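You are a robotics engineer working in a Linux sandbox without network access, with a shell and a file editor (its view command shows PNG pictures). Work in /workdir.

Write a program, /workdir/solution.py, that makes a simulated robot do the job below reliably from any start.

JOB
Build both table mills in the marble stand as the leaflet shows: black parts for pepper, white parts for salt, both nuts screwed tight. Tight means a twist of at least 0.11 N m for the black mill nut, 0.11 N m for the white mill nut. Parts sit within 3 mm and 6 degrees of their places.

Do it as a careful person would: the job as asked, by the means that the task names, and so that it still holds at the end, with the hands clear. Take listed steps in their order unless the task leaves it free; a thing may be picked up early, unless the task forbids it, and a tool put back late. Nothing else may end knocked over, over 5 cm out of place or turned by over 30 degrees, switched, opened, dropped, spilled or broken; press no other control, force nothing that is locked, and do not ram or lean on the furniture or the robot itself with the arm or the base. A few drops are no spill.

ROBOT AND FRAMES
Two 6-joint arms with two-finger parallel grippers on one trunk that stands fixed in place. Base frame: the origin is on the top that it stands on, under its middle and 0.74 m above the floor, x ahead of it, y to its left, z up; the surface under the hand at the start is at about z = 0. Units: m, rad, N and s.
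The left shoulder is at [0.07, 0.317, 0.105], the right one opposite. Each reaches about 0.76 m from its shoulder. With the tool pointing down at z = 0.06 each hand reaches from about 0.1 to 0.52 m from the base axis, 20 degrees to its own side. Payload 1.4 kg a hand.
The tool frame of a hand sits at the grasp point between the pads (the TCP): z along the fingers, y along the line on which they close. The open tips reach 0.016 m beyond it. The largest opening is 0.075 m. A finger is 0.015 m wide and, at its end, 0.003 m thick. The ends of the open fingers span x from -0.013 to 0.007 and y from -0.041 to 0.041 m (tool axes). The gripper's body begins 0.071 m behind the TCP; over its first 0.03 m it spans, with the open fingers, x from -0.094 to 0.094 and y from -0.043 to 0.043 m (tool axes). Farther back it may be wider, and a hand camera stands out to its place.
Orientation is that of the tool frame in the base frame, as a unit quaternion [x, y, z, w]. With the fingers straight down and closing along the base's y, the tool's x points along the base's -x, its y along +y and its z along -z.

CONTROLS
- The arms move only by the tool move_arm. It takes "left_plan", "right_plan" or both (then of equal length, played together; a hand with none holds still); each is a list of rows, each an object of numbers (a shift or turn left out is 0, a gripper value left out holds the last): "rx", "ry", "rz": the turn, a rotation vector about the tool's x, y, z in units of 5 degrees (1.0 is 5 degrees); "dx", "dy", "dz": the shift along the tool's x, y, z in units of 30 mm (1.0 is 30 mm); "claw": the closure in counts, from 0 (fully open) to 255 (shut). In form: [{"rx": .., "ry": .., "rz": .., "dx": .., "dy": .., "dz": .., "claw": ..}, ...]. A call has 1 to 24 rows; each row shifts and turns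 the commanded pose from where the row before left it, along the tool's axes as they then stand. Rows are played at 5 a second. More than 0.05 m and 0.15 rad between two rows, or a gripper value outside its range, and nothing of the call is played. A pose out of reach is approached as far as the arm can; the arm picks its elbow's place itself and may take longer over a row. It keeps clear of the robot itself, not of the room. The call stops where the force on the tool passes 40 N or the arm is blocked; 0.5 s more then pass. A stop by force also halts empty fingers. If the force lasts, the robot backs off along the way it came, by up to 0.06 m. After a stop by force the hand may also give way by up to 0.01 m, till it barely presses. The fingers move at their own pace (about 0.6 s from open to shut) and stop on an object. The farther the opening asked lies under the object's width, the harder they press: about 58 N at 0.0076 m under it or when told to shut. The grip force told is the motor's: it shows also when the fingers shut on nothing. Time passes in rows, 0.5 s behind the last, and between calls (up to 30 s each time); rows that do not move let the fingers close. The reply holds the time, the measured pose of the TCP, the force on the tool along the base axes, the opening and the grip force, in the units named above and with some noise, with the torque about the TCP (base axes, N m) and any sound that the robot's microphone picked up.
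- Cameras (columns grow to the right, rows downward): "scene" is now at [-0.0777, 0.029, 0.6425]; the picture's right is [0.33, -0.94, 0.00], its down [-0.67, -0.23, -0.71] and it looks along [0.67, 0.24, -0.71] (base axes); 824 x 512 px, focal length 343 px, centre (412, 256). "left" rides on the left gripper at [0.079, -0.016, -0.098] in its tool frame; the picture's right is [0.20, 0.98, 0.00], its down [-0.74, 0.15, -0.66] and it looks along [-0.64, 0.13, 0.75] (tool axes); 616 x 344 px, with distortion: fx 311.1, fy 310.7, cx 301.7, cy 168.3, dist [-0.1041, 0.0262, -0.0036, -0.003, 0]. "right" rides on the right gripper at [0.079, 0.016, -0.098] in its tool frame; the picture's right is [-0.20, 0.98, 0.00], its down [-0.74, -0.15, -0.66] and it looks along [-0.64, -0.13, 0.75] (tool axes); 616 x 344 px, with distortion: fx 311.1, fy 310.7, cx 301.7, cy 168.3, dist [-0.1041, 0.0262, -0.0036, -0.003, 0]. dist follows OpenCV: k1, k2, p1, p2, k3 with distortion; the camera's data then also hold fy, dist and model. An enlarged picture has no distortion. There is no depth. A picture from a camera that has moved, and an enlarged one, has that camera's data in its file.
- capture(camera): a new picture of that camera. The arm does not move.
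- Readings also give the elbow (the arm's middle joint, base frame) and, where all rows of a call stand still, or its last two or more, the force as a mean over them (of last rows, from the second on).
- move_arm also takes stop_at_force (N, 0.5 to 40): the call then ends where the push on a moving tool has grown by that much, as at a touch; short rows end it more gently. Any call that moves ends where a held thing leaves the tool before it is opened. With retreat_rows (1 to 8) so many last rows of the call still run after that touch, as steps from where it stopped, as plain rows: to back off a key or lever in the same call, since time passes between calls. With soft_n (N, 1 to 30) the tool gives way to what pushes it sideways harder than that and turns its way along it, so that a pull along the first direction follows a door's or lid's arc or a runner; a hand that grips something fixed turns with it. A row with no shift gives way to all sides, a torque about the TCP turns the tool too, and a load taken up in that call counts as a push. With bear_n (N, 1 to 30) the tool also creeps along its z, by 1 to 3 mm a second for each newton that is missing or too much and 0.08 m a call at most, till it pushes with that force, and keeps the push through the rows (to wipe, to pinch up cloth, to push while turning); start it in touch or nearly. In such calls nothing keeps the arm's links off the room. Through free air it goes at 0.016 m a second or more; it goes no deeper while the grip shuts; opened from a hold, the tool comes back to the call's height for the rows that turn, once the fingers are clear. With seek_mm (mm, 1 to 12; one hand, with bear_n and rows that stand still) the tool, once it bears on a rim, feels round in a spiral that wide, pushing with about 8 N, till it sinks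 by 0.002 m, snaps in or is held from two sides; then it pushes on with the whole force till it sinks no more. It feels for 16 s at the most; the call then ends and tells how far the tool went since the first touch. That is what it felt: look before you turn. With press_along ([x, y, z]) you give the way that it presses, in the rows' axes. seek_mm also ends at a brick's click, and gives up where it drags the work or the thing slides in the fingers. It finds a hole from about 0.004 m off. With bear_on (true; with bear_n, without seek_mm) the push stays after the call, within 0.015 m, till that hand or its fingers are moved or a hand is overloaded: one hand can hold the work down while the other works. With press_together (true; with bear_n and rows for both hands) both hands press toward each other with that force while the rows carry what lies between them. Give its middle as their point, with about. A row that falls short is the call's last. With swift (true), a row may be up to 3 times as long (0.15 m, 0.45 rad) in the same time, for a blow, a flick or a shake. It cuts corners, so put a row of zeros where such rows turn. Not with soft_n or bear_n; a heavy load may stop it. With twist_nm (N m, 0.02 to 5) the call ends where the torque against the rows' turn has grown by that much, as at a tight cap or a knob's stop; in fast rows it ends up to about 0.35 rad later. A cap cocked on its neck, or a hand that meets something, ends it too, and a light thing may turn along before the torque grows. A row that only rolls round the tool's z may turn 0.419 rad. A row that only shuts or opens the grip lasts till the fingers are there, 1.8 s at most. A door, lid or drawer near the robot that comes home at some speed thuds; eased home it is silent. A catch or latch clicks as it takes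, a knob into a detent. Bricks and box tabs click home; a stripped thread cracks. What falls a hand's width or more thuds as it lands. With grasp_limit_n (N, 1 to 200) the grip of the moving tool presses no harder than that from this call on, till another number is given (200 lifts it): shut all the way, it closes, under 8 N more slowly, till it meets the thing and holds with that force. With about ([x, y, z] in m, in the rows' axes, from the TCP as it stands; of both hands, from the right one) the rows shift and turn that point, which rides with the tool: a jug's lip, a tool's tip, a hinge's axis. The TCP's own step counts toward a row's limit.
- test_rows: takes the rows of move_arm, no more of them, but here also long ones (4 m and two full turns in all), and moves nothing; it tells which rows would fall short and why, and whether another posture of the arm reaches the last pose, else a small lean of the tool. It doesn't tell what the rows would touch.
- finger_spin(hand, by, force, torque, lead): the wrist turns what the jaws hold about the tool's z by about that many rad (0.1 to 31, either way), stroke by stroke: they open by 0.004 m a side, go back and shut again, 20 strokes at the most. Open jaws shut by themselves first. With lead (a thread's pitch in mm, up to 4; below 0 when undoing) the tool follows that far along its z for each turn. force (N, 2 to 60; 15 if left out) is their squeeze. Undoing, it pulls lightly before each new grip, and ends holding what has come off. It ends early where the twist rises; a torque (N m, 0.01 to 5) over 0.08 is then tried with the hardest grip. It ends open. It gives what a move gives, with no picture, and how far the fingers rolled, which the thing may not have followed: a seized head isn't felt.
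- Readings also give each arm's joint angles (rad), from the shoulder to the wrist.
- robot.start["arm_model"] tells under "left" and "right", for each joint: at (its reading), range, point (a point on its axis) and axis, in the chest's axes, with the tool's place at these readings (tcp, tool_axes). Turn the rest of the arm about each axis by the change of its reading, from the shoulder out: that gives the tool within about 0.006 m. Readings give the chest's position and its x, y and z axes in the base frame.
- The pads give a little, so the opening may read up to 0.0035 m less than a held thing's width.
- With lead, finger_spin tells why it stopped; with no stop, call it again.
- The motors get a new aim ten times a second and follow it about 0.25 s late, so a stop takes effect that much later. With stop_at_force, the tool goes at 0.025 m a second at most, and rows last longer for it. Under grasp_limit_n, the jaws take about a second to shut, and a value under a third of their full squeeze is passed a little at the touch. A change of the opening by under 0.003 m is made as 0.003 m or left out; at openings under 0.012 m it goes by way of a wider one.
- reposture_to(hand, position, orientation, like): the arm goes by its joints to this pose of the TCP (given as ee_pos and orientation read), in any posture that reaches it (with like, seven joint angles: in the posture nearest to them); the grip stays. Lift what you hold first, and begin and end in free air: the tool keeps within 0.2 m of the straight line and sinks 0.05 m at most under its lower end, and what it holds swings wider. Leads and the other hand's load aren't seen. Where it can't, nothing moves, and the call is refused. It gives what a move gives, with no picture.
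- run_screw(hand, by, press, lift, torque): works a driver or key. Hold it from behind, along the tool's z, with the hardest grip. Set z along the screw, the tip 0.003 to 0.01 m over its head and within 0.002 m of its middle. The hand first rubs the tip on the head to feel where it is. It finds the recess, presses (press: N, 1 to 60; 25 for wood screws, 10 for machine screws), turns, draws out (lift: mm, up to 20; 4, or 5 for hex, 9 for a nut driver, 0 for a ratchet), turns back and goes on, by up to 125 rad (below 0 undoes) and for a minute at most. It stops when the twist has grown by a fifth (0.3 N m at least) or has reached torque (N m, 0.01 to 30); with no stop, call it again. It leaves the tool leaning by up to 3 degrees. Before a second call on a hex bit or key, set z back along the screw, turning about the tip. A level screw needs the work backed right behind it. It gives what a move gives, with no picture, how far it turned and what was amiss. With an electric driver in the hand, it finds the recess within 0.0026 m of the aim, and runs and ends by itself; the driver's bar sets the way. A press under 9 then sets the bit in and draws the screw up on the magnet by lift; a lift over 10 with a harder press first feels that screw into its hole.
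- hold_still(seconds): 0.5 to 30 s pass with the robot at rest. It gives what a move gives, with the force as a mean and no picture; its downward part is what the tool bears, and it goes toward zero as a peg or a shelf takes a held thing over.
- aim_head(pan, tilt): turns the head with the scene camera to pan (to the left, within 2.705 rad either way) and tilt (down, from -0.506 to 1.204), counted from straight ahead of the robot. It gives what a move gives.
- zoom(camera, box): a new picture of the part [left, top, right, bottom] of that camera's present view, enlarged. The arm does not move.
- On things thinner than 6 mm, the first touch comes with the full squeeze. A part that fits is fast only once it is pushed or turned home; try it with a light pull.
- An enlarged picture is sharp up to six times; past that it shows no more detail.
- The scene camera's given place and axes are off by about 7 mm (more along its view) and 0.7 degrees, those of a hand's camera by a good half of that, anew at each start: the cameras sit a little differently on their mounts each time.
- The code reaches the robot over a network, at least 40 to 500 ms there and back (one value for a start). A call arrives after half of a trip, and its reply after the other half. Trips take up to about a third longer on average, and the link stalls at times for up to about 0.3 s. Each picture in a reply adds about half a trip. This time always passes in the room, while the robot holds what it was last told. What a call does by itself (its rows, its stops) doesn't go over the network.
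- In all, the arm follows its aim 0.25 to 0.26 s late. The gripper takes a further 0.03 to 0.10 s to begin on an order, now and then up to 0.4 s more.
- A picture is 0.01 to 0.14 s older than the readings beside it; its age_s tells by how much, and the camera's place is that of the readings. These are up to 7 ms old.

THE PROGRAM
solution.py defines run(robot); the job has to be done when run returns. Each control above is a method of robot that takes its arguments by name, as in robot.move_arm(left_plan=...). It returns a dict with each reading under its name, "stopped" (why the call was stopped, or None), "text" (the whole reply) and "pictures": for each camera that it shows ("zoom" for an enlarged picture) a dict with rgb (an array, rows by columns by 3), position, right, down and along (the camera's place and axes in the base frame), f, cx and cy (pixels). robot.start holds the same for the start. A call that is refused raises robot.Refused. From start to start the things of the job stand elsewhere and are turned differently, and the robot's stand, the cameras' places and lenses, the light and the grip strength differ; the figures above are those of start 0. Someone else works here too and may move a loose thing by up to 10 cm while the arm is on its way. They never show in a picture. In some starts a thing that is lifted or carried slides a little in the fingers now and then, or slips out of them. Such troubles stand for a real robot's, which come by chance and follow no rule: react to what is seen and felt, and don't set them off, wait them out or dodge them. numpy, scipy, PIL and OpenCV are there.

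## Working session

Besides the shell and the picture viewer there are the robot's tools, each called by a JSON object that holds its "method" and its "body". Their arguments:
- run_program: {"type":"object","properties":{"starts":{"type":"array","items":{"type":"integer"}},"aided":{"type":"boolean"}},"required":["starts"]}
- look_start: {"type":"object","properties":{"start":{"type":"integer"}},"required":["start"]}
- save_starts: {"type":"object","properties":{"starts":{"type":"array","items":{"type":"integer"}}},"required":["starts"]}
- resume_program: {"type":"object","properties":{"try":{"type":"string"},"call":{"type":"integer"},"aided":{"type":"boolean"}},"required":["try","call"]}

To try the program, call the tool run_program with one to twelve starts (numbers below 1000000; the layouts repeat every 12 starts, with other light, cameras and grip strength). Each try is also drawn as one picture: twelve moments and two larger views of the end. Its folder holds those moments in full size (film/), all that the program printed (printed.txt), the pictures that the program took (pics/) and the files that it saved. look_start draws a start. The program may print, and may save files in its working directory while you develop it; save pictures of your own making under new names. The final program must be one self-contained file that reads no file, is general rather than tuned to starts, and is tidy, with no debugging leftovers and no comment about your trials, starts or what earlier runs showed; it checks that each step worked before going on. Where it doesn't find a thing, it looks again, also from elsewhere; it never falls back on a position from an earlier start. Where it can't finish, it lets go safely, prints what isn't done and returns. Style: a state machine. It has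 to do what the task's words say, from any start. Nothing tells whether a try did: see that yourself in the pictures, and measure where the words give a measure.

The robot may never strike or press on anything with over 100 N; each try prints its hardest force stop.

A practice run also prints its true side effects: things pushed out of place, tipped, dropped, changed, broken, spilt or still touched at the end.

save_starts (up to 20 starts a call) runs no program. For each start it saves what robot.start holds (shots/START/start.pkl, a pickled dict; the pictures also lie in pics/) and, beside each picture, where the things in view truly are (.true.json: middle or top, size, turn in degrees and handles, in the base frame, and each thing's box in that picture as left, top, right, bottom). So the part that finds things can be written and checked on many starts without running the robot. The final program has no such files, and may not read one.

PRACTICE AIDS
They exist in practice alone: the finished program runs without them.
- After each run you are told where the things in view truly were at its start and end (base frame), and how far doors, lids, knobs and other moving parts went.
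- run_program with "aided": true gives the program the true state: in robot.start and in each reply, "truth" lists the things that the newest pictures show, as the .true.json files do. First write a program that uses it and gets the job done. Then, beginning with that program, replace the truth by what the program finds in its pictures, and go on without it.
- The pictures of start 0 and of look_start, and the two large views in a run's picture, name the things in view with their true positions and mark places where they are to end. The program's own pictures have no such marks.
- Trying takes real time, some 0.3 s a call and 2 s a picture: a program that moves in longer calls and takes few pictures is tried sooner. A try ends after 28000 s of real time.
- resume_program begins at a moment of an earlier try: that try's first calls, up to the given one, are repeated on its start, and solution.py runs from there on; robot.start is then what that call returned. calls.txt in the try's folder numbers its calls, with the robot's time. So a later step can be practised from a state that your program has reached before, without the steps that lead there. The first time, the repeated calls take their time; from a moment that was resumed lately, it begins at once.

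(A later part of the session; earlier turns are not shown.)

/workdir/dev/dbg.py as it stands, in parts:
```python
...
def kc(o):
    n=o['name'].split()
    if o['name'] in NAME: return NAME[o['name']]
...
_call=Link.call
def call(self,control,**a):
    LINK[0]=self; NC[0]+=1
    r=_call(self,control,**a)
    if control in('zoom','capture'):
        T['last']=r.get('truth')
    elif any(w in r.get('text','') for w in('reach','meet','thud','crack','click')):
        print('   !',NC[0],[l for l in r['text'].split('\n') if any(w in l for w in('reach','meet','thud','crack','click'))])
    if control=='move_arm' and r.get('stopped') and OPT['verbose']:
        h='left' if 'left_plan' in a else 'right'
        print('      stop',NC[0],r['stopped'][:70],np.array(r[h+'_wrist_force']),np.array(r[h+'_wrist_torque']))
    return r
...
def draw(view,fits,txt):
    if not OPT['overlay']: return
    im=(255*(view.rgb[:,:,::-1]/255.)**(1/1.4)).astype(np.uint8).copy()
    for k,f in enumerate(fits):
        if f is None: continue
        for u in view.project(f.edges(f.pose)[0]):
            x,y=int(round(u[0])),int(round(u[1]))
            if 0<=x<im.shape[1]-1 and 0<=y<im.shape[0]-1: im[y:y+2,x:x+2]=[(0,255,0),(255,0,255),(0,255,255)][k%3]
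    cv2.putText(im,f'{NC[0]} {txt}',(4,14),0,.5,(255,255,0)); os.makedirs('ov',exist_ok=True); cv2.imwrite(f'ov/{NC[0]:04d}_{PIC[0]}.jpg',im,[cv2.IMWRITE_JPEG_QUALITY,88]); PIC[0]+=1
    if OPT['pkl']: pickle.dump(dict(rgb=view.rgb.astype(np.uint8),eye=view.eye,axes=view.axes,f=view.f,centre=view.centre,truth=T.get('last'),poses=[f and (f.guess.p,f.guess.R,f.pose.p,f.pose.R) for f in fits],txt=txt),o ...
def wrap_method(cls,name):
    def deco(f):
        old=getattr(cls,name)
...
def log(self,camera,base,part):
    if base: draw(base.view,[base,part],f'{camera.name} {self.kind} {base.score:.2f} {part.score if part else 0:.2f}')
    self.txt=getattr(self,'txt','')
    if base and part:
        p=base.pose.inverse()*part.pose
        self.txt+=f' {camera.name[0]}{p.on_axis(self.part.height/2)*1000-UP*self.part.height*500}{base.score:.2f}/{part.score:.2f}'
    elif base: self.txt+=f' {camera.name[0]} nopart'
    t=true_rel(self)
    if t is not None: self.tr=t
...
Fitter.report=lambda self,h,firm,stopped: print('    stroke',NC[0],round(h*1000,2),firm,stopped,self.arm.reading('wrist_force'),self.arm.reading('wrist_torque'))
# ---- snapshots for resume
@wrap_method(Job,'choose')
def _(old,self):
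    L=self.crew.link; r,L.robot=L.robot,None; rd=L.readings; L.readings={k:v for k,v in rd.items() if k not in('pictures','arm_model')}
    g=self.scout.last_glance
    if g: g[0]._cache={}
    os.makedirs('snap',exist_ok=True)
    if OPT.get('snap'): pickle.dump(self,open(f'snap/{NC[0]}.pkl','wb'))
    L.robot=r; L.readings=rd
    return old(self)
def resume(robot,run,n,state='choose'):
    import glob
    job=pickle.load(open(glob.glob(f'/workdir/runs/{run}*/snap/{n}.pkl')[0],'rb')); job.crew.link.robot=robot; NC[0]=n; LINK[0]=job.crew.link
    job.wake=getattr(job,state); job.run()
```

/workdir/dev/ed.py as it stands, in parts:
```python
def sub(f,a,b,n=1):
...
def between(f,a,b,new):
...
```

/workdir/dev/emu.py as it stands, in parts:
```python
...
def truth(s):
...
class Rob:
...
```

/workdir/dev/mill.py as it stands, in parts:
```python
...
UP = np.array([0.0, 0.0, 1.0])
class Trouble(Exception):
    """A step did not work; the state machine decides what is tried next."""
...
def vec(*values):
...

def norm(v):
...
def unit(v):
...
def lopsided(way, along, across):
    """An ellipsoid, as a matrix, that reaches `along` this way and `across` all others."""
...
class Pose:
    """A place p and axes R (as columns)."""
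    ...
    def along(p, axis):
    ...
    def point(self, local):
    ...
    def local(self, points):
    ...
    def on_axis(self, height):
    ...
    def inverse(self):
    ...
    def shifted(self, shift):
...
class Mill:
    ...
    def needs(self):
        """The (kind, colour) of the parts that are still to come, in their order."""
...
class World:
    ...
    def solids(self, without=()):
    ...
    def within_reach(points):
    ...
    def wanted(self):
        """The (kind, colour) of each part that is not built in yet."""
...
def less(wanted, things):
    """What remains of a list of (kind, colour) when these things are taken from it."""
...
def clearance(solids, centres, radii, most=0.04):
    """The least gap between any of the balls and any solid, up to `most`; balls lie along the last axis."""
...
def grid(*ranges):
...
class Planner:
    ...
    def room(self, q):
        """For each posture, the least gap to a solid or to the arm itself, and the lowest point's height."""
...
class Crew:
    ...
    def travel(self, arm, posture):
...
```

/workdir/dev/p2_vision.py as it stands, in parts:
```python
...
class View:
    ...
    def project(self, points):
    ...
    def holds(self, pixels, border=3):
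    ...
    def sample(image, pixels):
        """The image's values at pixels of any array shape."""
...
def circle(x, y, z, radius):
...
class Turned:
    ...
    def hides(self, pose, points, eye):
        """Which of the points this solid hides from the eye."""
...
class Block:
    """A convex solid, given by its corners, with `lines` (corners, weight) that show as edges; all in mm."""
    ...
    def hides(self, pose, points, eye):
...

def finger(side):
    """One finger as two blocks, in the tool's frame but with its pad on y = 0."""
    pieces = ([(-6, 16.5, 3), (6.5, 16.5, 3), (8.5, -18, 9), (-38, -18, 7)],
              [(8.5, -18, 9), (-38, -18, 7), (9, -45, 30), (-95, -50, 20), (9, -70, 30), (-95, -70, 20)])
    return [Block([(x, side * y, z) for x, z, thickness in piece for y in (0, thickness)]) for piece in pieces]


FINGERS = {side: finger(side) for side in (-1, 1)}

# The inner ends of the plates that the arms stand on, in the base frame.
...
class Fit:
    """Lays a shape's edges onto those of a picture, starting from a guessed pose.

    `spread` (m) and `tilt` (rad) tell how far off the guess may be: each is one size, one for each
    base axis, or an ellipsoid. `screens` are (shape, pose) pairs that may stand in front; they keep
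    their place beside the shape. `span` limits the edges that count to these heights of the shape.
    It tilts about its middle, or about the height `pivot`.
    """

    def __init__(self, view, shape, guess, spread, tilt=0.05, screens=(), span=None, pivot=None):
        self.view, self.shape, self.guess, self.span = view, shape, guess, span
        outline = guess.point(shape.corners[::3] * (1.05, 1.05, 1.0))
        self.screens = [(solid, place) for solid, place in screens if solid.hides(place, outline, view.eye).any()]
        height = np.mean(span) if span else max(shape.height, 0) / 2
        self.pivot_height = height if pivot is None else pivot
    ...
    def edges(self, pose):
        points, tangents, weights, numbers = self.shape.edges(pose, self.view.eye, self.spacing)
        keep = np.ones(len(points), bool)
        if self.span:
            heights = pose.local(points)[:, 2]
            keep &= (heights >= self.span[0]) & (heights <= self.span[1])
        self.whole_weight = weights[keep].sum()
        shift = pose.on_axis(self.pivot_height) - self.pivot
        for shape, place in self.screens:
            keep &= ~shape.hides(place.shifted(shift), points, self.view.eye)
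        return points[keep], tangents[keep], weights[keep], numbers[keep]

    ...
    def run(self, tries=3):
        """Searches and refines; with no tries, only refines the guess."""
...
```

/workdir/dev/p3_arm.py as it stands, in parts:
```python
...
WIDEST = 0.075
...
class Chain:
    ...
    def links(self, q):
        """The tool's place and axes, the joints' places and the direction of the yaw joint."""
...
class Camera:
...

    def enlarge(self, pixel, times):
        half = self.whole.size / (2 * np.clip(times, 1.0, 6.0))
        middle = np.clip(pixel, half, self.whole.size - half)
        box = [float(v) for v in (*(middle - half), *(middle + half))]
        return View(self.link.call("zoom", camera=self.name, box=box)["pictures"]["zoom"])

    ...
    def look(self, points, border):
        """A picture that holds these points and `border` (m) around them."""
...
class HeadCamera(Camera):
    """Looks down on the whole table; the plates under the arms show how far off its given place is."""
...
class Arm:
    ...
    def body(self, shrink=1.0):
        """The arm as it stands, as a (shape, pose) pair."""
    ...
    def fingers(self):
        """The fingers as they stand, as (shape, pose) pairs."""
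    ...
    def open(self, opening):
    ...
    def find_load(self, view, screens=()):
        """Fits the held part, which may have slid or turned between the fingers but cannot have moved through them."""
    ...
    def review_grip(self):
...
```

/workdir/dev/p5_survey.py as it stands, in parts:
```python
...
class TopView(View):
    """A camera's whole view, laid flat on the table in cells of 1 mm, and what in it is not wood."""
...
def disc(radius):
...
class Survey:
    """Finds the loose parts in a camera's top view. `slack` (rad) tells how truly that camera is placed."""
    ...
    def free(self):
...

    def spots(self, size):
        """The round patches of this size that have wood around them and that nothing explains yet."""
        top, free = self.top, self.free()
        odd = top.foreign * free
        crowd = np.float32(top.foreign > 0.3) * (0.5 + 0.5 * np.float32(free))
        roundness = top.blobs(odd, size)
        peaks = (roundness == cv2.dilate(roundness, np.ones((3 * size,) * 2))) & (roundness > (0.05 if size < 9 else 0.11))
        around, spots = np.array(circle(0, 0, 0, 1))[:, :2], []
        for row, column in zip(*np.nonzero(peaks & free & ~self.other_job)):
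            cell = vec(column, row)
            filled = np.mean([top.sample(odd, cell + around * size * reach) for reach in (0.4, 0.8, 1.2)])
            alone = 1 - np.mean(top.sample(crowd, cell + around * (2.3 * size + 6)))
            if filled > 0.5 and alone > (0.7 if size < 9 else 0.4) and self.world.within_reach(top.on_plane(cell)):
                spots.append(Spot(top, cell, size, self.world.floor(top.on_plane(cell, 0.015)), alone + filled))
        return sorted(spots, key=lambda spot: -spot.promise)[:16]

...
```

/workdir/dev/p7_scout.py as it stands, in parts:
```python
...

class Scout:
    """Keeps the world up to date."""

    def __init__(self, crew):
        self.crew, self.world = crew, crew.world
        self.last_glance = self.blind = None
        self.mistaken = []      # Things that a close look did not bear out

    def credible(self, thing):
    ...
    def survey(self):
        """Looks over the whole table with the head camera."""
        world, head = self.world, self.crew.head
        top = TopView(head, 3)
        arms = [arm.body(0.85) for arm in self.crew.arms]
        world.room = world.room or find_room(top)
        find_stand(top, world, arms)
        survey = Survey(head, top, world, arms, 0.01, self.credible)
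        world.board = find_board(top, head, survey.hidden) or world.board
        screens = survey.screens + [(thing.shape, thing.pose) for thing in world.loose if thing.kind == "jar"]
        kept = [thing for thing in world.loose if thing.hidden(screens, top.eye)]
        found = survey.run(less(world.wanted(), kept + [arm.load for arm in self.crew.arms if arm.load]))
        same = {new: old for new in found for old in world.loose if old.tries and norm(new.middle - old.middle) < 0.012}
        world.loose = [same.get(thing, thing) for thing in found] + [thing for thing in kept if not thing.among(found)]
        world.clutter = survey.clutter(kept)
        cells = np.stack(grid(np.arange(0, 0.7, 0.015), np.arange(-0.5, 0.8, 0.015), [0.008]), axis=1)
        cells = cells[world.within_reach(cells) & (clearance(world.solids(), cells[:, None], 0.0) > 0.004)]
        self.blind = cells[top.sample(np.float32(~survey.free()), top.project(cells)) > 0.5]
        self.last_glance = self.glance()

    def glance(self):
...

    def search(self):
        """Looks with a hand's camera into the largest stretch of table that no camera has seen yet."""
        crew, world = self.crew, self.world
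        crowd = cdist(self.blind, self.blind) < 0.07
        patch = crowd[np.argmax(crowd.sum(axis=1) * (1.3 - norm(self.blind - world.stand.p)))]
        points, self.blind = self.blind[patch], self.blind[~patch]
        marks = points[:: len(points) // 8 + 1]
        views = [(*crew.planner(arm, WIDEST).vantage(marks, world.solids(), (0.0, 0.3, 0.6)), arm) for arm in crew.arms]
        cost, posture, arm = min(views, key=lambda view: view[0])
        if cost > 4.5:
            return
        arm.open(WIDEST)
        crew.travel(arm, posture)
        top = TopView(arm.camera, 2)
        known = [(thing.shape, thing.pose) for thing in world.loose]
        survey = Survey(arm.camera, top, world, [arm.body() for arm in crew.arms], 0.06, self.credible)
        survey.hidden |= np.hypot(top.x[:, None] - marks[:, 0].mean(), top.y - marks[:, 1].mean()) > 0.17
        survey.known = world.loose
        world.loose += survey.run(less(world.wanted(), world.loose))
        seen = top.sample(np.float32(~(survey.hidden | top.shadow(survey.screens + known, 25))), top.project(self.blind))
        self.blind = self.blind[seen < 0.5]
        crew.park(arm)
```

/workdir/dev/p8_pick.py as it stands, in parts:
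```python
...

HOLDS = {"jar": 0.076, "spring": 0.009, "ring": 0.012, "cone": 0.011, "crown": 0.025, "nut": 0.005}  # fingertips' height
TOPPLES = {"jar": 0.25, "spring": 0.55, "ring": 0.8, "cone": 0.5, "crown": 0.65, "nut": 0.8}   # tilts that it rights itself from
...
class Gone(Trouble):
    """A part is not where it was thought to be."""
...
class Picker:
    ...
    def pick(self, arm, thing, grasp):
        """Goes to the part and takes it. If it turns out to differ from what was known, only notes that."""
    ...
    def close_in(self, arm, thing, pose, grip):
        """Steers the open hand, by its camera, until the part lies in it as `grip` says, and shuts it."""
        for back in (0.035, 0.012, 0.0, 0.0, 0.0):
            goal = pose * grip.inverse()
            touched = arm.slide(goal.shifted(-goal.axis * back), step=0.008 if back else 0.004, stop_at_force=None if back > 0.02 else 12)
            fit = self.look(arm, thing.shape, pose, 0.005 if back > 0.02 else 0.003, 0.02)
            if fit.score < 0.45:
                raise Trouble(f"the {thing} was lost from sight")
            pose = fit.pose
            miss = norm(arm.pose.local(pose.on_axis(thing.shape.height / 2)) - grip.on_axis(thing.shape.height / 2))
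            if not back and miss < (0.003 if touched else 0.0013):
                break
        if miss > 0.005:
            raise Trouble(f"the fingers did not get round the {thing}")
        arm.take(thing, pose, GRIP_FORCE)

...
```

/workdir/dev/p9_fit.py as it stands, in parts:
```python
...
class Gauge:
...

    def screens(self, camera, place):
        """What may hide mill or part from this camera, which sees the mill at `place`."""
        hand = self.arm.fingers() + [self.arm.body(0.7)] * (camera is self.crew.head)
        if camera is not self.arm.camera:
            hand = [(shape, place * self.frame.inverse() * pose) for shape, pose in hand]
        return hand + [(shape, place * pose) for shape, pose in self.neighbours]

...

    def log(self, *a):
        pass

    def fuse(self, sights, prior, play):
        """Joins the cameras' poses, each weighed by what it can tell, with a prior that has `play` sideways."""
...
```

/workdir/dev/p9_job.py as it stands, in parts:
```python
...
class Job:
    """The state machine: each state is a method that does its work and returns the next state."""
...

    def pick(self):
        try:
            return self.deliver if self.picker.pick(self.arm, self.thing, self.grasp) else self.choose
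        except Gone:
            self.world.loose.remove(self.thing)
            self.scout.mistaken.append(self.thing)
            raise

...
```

View /tmp/a.png

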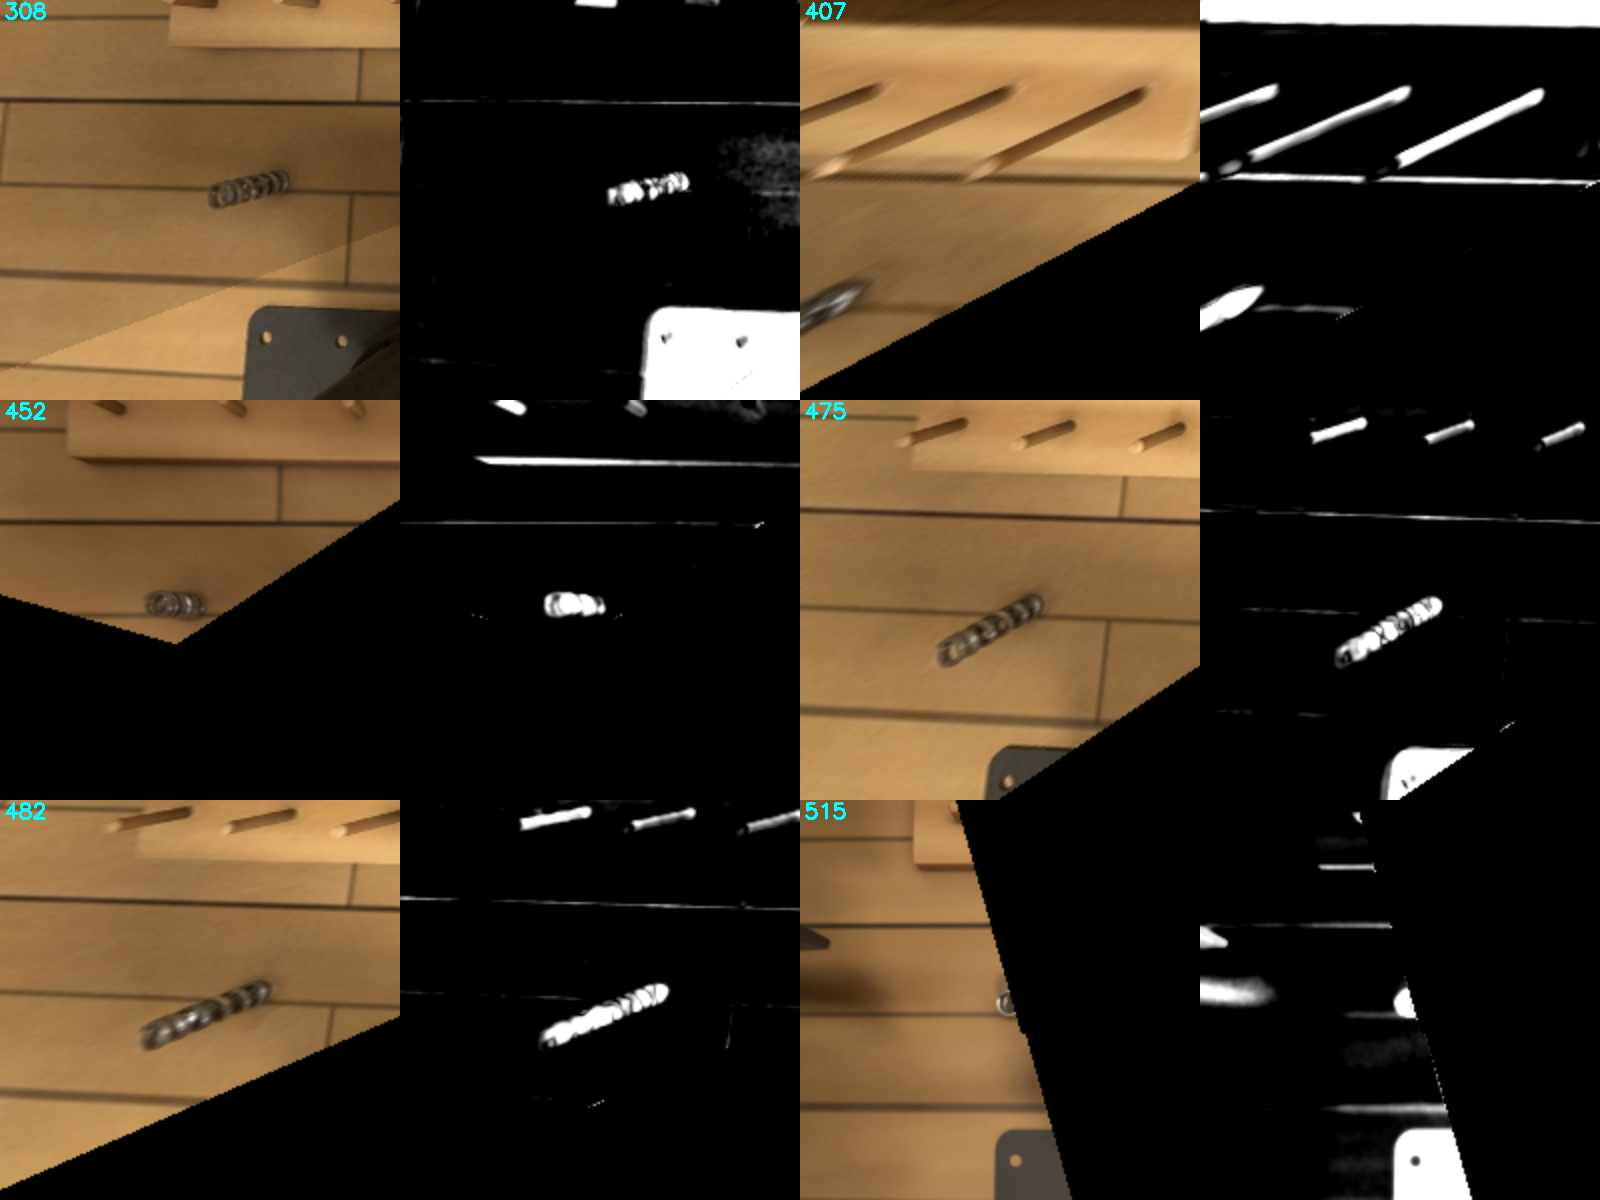

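```bash
cd /workdir/dev; python - <<'EOF'
from ed import *
# fixed screens
sub('p2_vision.py','''        shift = pose.on_axis(self.pivot_height) - self.pivot
        for shape, place in self.screens:
            keep &= ~shape.hides(place.shifted(shift), points, self.view.eye)''','''        for shape, place in self.screens:
            keep &= ~shape.hides(place, points, self.view.eye)''')
sub('p2_vision.py','''that may stand in front; they keep
    their place beside the shape. `span` limits the edges that count to these heights of the shape.
    It tilts about its middle, or about the height `pivot`.''','''that may stand in front. `span`
    limits the edges that count to these heights of the shape. It tilts about its middle, or about
    the height `pivot`.''')
between('p2_vision.py','def finger(side):','FINGERS =','''def finger(side):
    """One finger as two blocks, in the tool's frame but with its pad on y = 0; the first has its outlines."""
    end = [(-36, -18, 7), (-13.3, 4.6, 4.5), (-5.3, 15.8, 3), (5.8, 15.8, 3), (7.2, 2.6, 4.5), (8.2, -18, 8.5)]
    root = [(8.5, -18, 9), (-38, -18, 7), (9, -45, 30), (-95, -50, 20), (9, -70, 30), (-95, -70, 20)]
    faces = [[[(x, side * thickness * outer, z) for x, z, thickness in piece] for outer in (0, 1)] for piece in (end, root)]
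    return [Block(faces[0][0] + faces[0][1], [(face, 1.0) for face in faces[0]]), Block(faces[1][0] + faces[1][1])]


''')
between('p9_fit.py','    def screens(self, camera, place):','    def log(','''    def fingers(self, place):
        """The left fingers for a camera that sees the mill at `place`."""
        return [(shape, place * self.frame.inverse() * pose) for shape, pose in self.arm.fingers()]

    def screens(self, camera, place):
        """What may hide mill or part from this camera, which sees the mill at `place`."""
        return [(shape, place * pose) for shape, pose in self.neighbours] + [self.arm.body(0.7)] * (camera is self.crew.head)

    def find_mill(self, camera, expected):
        """The fit of the mill in a picture that also holds the part. A camera that stands still looks closer."""
        own = camera is self.arm.camera
        place = self.frame if own else self.seen.get(camera.name, Pose(self.mill.well))
        looks = [(0.014, 0.06), (0.003, 0.015)] * (camera.name not in self.seen) or [(0.003, 0.015)] * own
        for spread, tilt in looks + [(vec(0.002, 0.002, 0.0004), 0.004)] * (not own):
            self.frame = place if own else self.frame
            part = place * expected()
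            marks = place.point(self.marks) if np.isscalar(spread) else part.point([(0, 0, -0.025), (0, 0, 0.028)])
            view = camera.look(np.vstack([marks, part.point(self.part.corners)]), 2 * np.max(spread))
            screens = self.screens(camera, place) + self.fingers(place) + [(self.part, part)]
            fit = Fit(view, self.base, place, spread, tilt, screens, self.span).run()
            place = fit.pose
        if fit.score < 0.42:
            self.seen.pop(camera.name, None)
            return None
        self.seen[camera.name] = place
        self.frame = place if own else self.frame
        return fit

    def find_hand(self, camera, base):
        """Where the mill would be, going by the nearer left finger in the picture of another camera."""
        shape, pose = min(self.fingers(base.pose)[::2], key=lambda finger: norm(finger[1].p - base.view.eye))
        screens = self.screens(camera, base.pose) + [(self.base, base.pose)]
        fit = self.hand = Fit(base.view, shape, pose, lopsided(pose.p - base.view.eye, 0.001, 0.003), 0.015, screens).run()
        return fit.pose * pose.inverse() * base.pose if fit.score > 0.45 else base.pose

    def find_part(self, camera, base, guess, sights, held):
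        """Fits the part in the mill's picture; near the line on which another camera saw it, if one did."""
        spread, tilt = (0.008, 0.1) if self.kind == "jar" else (0.003, 0.04)
        hand = self.find_hand(camera, base) if held and self.kind != "jar" else base.pose
        for pose, eye, _ in sights[:1]:
            guess, spread, tilt = pose, lopsided(base.pose.R @ (pose.p - eye), 0.0025, 0.0008), 0.03
        screens = self.screens(camera, base.pose) + self.fingers(hand) + [(self.base, base.pose)]
        fit = Fit(base.view, self.part, hand * guess, spread, tilt, screens).run()
        return fit if fit.score > 0.42 else None

    def read(self, resting=None):
        """The part's pose: of the held part, or of one that should be `resting` at this height."""
        arm, sights, held = self.arm, [], resting is None
        expected = self.expected if held else lambda: Pose(UP * resting)
        for camera in self.cameras:
            holder = held and camera is arm.camera
            if holder and self.kind == "jar":
                arm.review_grip()
                continue
            base = self.find_mill(camera, expected)
            part = base and (arm.find_load(base.view, [(self.base, base.pose)]) if holder else self.find_part(camera, base, expected(), sights, held))
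            if part:
                sights.append((base.pose.inverse() * part.pose, base.pose.local(base.view.eye), min(base.score, part.score)))
            self.log(camera, base, part)
        if not sights:
            raise Gone(f"the {self.kind} is not seen at the {self.mill}")
        pose = self.fuse(sights, expected(), 0.004 if held else 0.0005 if self.kind == "nut" else 0.0015)
        if held:
            part = arm.pose * arm.grip
            self.frame = Pose.along(part.p, self.frame.R @ (expected().axis + UP - pose.axis))
            self.frame = self.frame.shifted(part.on_axis(self.key) - self.frame.point(pose.on_axis(self.key)))
        return pose

''')
sub('p8_pick.py','"spring": 0.009, "ring": 0.012','"spring": 0.011, "ring": 0.012')
between('p7_scout.py','        cells = np.stack(grid(np.arange(0, 0.7','        self.last_glance = self.glance()','''        cells = np.stack(grid(np.arange(0, 0.7, 0.015), np.arange(-0.5, 0.8, 0.015), [0.008]), axis=1)
        cells = cells[world.within_reach(cells) & (clearance(world.solids(), cells[:, None], 0.0) > 0.004)]
        self.blind = cells[~survey.covers(cells)]
''')
between('p7_scout.py','    def search(self):',None,'''    def outlook(self, arm, worth):
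        """The posture from which a hand's camera looks steeply down on the most of the blind cells, and their worth."""
        planner = self.crew.planner(arm, WIDEST)
        q = self.crew.chance.uniform((-1.9, -0.8, 0.7, 0.5, -1.1, -1.95), (1.9, 1.1, 2.2, 1.45, 1.1, 1.95), (6000, 6))
        p, R = arm.chain.links(q)[:2]
        eyes = p + R @ arm.camera.place
        fit = ((R @ arm.camera.sight)[:, 2] < -0.7) & (eyes[:, 2] > 0.2) & (eyes[:, 2] < 0.45)
        fit[fit] = np.minimum(*planner.room(q[fit])) > 0.03
        q, p, R, eyes = q[fit], p[fit], R[fit], eyes[fit]
        framed = arm.camera.frames((self.blind - p[:, None]) @ R) & steep(self.blind, eyes[:, None])
        views = []
        for i in np.argsort(-(framed @ worth))[:30]:
            cells = self.blind[framed[i]]
            hidden = np.any([shape.hides(pose, cells, eyes[i]) for shape, pose in planner.solids], axis=0)
            views.append((worth[framed[i]] @ ~hidden, q[i], arm))
        return max(views, key=lambda view: view[0])

    def search(self):
        """Looks with a hand's camera at what no camera has seen yet, first near where a part was lost; tells whether any such is left."""
        crew, world = self.crew, self.world
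        worth = np.exp(-(norm(self.blind - world.stand.p) / 0.45) ** 2)
        worth += 10 * np.exp(-(norm((self.blind - self.lost_at)[:, :2]) / 0.12) ** 2) if self.lost_at is not None else 0
        gain, posture, arm = max((self.outlook(arm, worth) for arm in crew.arms), key=lambda view: view[0])
        if gain < 0.8:
            return False
        arm.open(WIDEST)
        crew.travel(arm, posture)
        top = TopView(arm.camera, 2)
        survey = Survey(arm.camera, top, world, [arm.body(0.85) for arm in crew.arms], 0.06, self.credible)
        survey.known = world.loose
        world.loose += survey.run(less(world.wanted(), world.loose))
        looked_at = arm.camera.frames(arm.pose.local(self.blind)) & (crew.chance.random(len(self.blind)) < 0.5)
        self.blind = self.blind[~(steep(self.blind, top.eye) & (survey.covers(self.blind) | looked_at))]
        return True
''')
sub('p7_scout.py','class Scout:','''def steep(points, eye):
    return unit(eye - points)[..., 2] > 0.67


class Scout:''')
sub('p7_scout.py','self.last_glance = self.blind = None','self.last_glance = self.blind = self.lost_at = None')
sub('p5_survey.py','''    def spots(self, size):''','''    def covers(self, points):
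        """Whether a small part at each of these points would have shown in full."""
        unseen = cv2.dilate(np.uint8(~self.free()), disc(18))
        return self.top.sample(np.float32(unseen), self.top.project(points)) < 0.5

    def spots(self, size):''')
sub('p3_arm.py','''    def enlarge(self, pixel, times):
        view = super().enlarge(pixel, times)
        view.eye = view.eye + self''','''    def frames(self, local):
        """Whether points, given in the tool's frame, show in the picture beyond the fingers."""
        pixels = self.whole.project(self.first_pose.point(local))
        return self.whole.holds(pixels, 30) & (pixels[..., 1] < 0.6 * self.whole.size[1])

    def enlarge(self, pixel, times):
        view = super().enlarge(pixel, times)
        view.eye = view.eye + self''')
between('p9_job.py','    def search(self):','    def pick(self):','''    def search(self):
        while not any(str(thing) == "{1} {0}".format(*self.mill.needs()[0]) for thing in self.world.loose):
            if not self.scout.search():
                self.scout.mistaken.clear()
                self.troubles += 3
                raise Trouble("a {1} {0} is nowhere to be seen".format(*self.mill.needs()[0]))
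        return self.choose

''')
sub('p9_job.py','''        try:
            return self.deliver if self.picker.pick''','''        self.scout.lost_at = self.thing.middle
        try:
            return self.deliver if self.picker.pick''')
sub('p8_pick.py','''            if fit.score < 0.45:
                raise Trouble(f"the {thing} was lost from sight")''','''            if fit.score < 0.45:
                raise Trouble(f"the {thing} was lost from sight")''')
sub('dbg.py','''    if base: draw(base.view,[base,part],''','''    hand=self.__dict__.pop('hand',None)
    if base: draw(base.view,[base,part] if hand is None else [base,part,hand],''')
sub('dbg.py','''    elif base: self.txt''','''        if hand: self.txt+=f' h{hand.score:.2f}{(base.pose.local(part.guess.on_axis(self.part.height/2))-UP*self.part.height/2)*1000}'
    elif base: self.txt''')
sub('dbg.py','''    r=_call(self,control,**a)''','''    if NC[0]>OPT.get('cap',1e9): raise RuntimeError('cap')
    r=_call(self,control,**a)''')
between('dbg.py','    g=self.scout.last_glance','    os.makedirs(','''    g,self.scout.last_glance=self.scout.last_glance,None
''')
sub('dbg.py','L.robot=r; L.readings=rd','L.robot=r; L.readings=rd; self.scout.last_glance=g')
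sub('dbg.py','job.wake=getattr(job,state); job.run()','''job.scout.unchanged=lambda: (job.scout.__dict__.pop('unchanged'),setattr(job.scout,'last_glance',job.scout.glance()),True)[2]
    job.wake=getattr(job,state); Job.run(job)''')
sub('dbg.py','''    if OPT.get('snap'): pickle''','''    if OPT.get('snap') and 'wake' not in self.__dict__: pickle''')
sub('dbg.py','''# ---- snapshots''','''@wrap_method(Scout,'search')
def _(old,self):
    n=len(self.blind); t=time.process_time(); r=old(self); print('    search',NC[0],r,n,'->',len(self.blind),[str(t) for t in self.world.loose[-2:]],round(time.process_time()-t,1)); return r
# ---- snapshots''')
EOF
sh build.sh; cat > t13.py <<'EOF'
from emu import *
import sys,dbg
dbg.OPT['overlay']=False
for s in map(int,sys.argv[1:]):
    r=Rob(s); job=Job(r); c=job.crew; c.head=HeadCamera(c.link); job.scout.glance=lambda:None; job.scout.survey(); sc=job.scout; w=job.world
    print(s,len(sc.blind),less(w.wanted(),w.loose))
    miss=[np.array(o['centre']) for o in truth(s) if dbg.kc(o) and not any(norm(t.middle-o['centre'])<.02 for t in w.loose)]
    im=np.zeros((800,1400,3),np.uint8); px=lambda p:(int(850-p[1]*1000),int(750-p[0]*1000))
    for p in sc.blind: cv2.circle(im,px(p),4,(90,90,90),-1)
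    for k in range(25):
        worth=np.exp(-(norm(sc.blind-w.stand.p)/.45)**2); t=time.time()
        g,q,arm=max((sc.outlook(a,worth) for a in c.arms),key=lambda v:v[0])
        P=Pose(*arm.chain.links(q)[:2]); eye=P.point(arm.camera.place)
        vis=lambda X:arm.camera.frames(P.local(X))&steep(X,eye)&~np.any([sh.hides(po,X,eye) for sh,po in w.solids()],axis=0)
        v=vis(sc.blind); print(k,arm.name,round(g,1),eye,v.sum(),[bool(vis(m[None])[0]) for m in miss],round(time.time()-t,1))
        if g<.8: break
        for p in sc.blind[v]: cv2.putText(im,str(k),px(p),0,.35,(0,255,255))
        sc.blind=sc.blind[~v]
    for m in miss: cv2.circle(im,px(m),12,(0,0,255),2)
    cv2.imwrite('/tmp/a.png',im)
EOF
python t13.py 21 14
```

```text
21 822 [('ring', 'white')]
0 left 189.5 [0.25 0.3  0.43] 242 [] 0.4
1 left 83.2 [0.28 0.23 0.25] 100 [] 0.2
2 left 45.1 [0.14 0.34 0.22] 76 [] 0.2
3 right 40.1 [ 0.2  -0.09  0.4 ] 84 [] 0.2
4 right 31.0 [0.2  0.02 0.41] 38 [] 0.2
5 left 17.9 [0.1  0.48 0.38] 28 [] 0.2
6 left 14.6 [0.11 0.5  0.31] 26 [] 0.2
7 right 10.5 [ 0.31 -0.24  0.38] 32 [] 0.2
8 left 8.3 [ 0.16 -0.14  0.28] 70 [] 0.2
9 left 6.4 [0.29 0.39 0.36] 9 [] 0.1
10 right 3.4 [ 0.14 -0.52  0.36] 65 [] 0.1
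11 right 3.1 [ 0.23 -0.05  0.43] 5 [] 0.1
12 left 3.1 [0.27 0.45 0.27] 7 [] 0.1
13 right 2.5 [ 0.51 -0.24  0.35] 27 [] 0.1
14 left 2.0 [0.18 0.15 0.42] 5 [] 0.1
15 left 0.5 [-0.08  0.39  0.32] 1 [] 0.1
14 885 [('nut', 'black'), ('spring', 'steel')]
0 right 163.7 [0.2  0.13 0.45] 218 [False] 0.4
1 left 100.3 [0.31 0.48 0.39] 138 [True] 0.3
2 right 70.3 [ 0.15 -0.04  0.42] 121 [False] 0.3
3 left 60.8 [0.25 0.52 0.32] 94 [False] 0.2
4 left 38.6 [0.33 0.4  0.38] 48 [False] 0.2
5 left 14.3 [0.32 0.1  0.36] 44 [False] 0.2
6 left 7.2 [0.11 0.5  0.31] 11 [False] 0.2
7 left 4.2 [ 0.28 -0.02  0.34] 45 [False] 0.2
8 right 3.4 [ 0.51 -0.22  0.26] 50 [False] 0.2
9 right 1.7 [ 0.24 -0.41  0.28] 80 [False] 0.2
10 right 1.2 [ 0.34 -0.14  0.35] 4 [False] 0.1
11 right 0.6 [ 0.23 -0.05  0.43] 1 [False] 0.1
```

View /tmp/a.png

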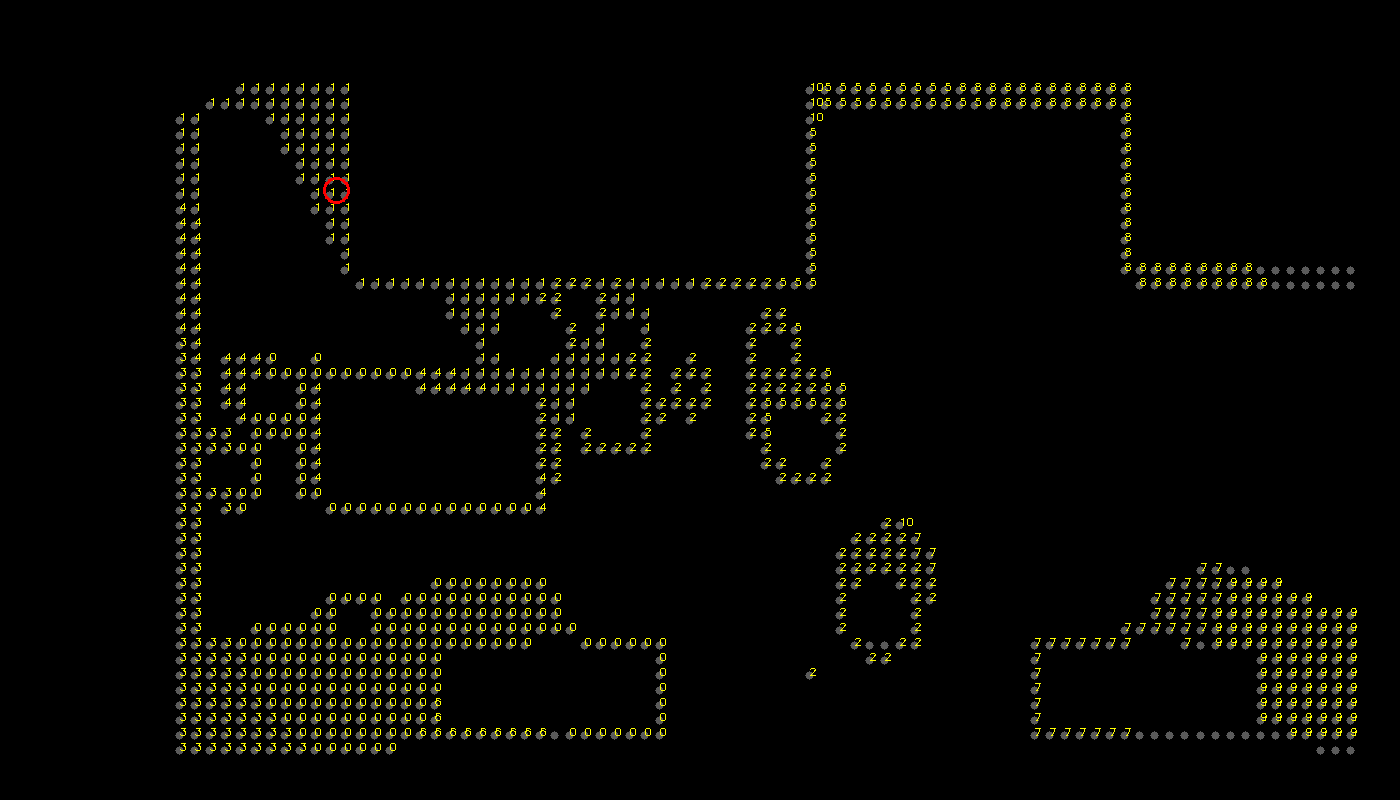

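```bash
cd /workdir; cat solution.py; wc -l dev/p*.py dev/mill.py dev/dbg.py
```

```text
import sys; sys.path.insert(0,'/workdir/dev')
import mill, dbg
dbg.OPT.update(pkl=True,snap=True)
def run(robot):
    mill.run(robot)
    print(dbg.now(),'END')
   117 dev/p1_base.py
   435 dev/p2_vision.py
   309 dev/p3_arm.py
   138 dev/p4_world.py
   277 dev/p5_survey.py
   146 dev/p6_plan.py
    86 dev/p7_scout.py
   173 dev/p8_pick.py
   278 dev/p9_fit.py
   130 dev/p9_job.py
    16 dev/pics.py
  2089 dev/mill.py
   123 dev/dbg.py
  4317 total
```

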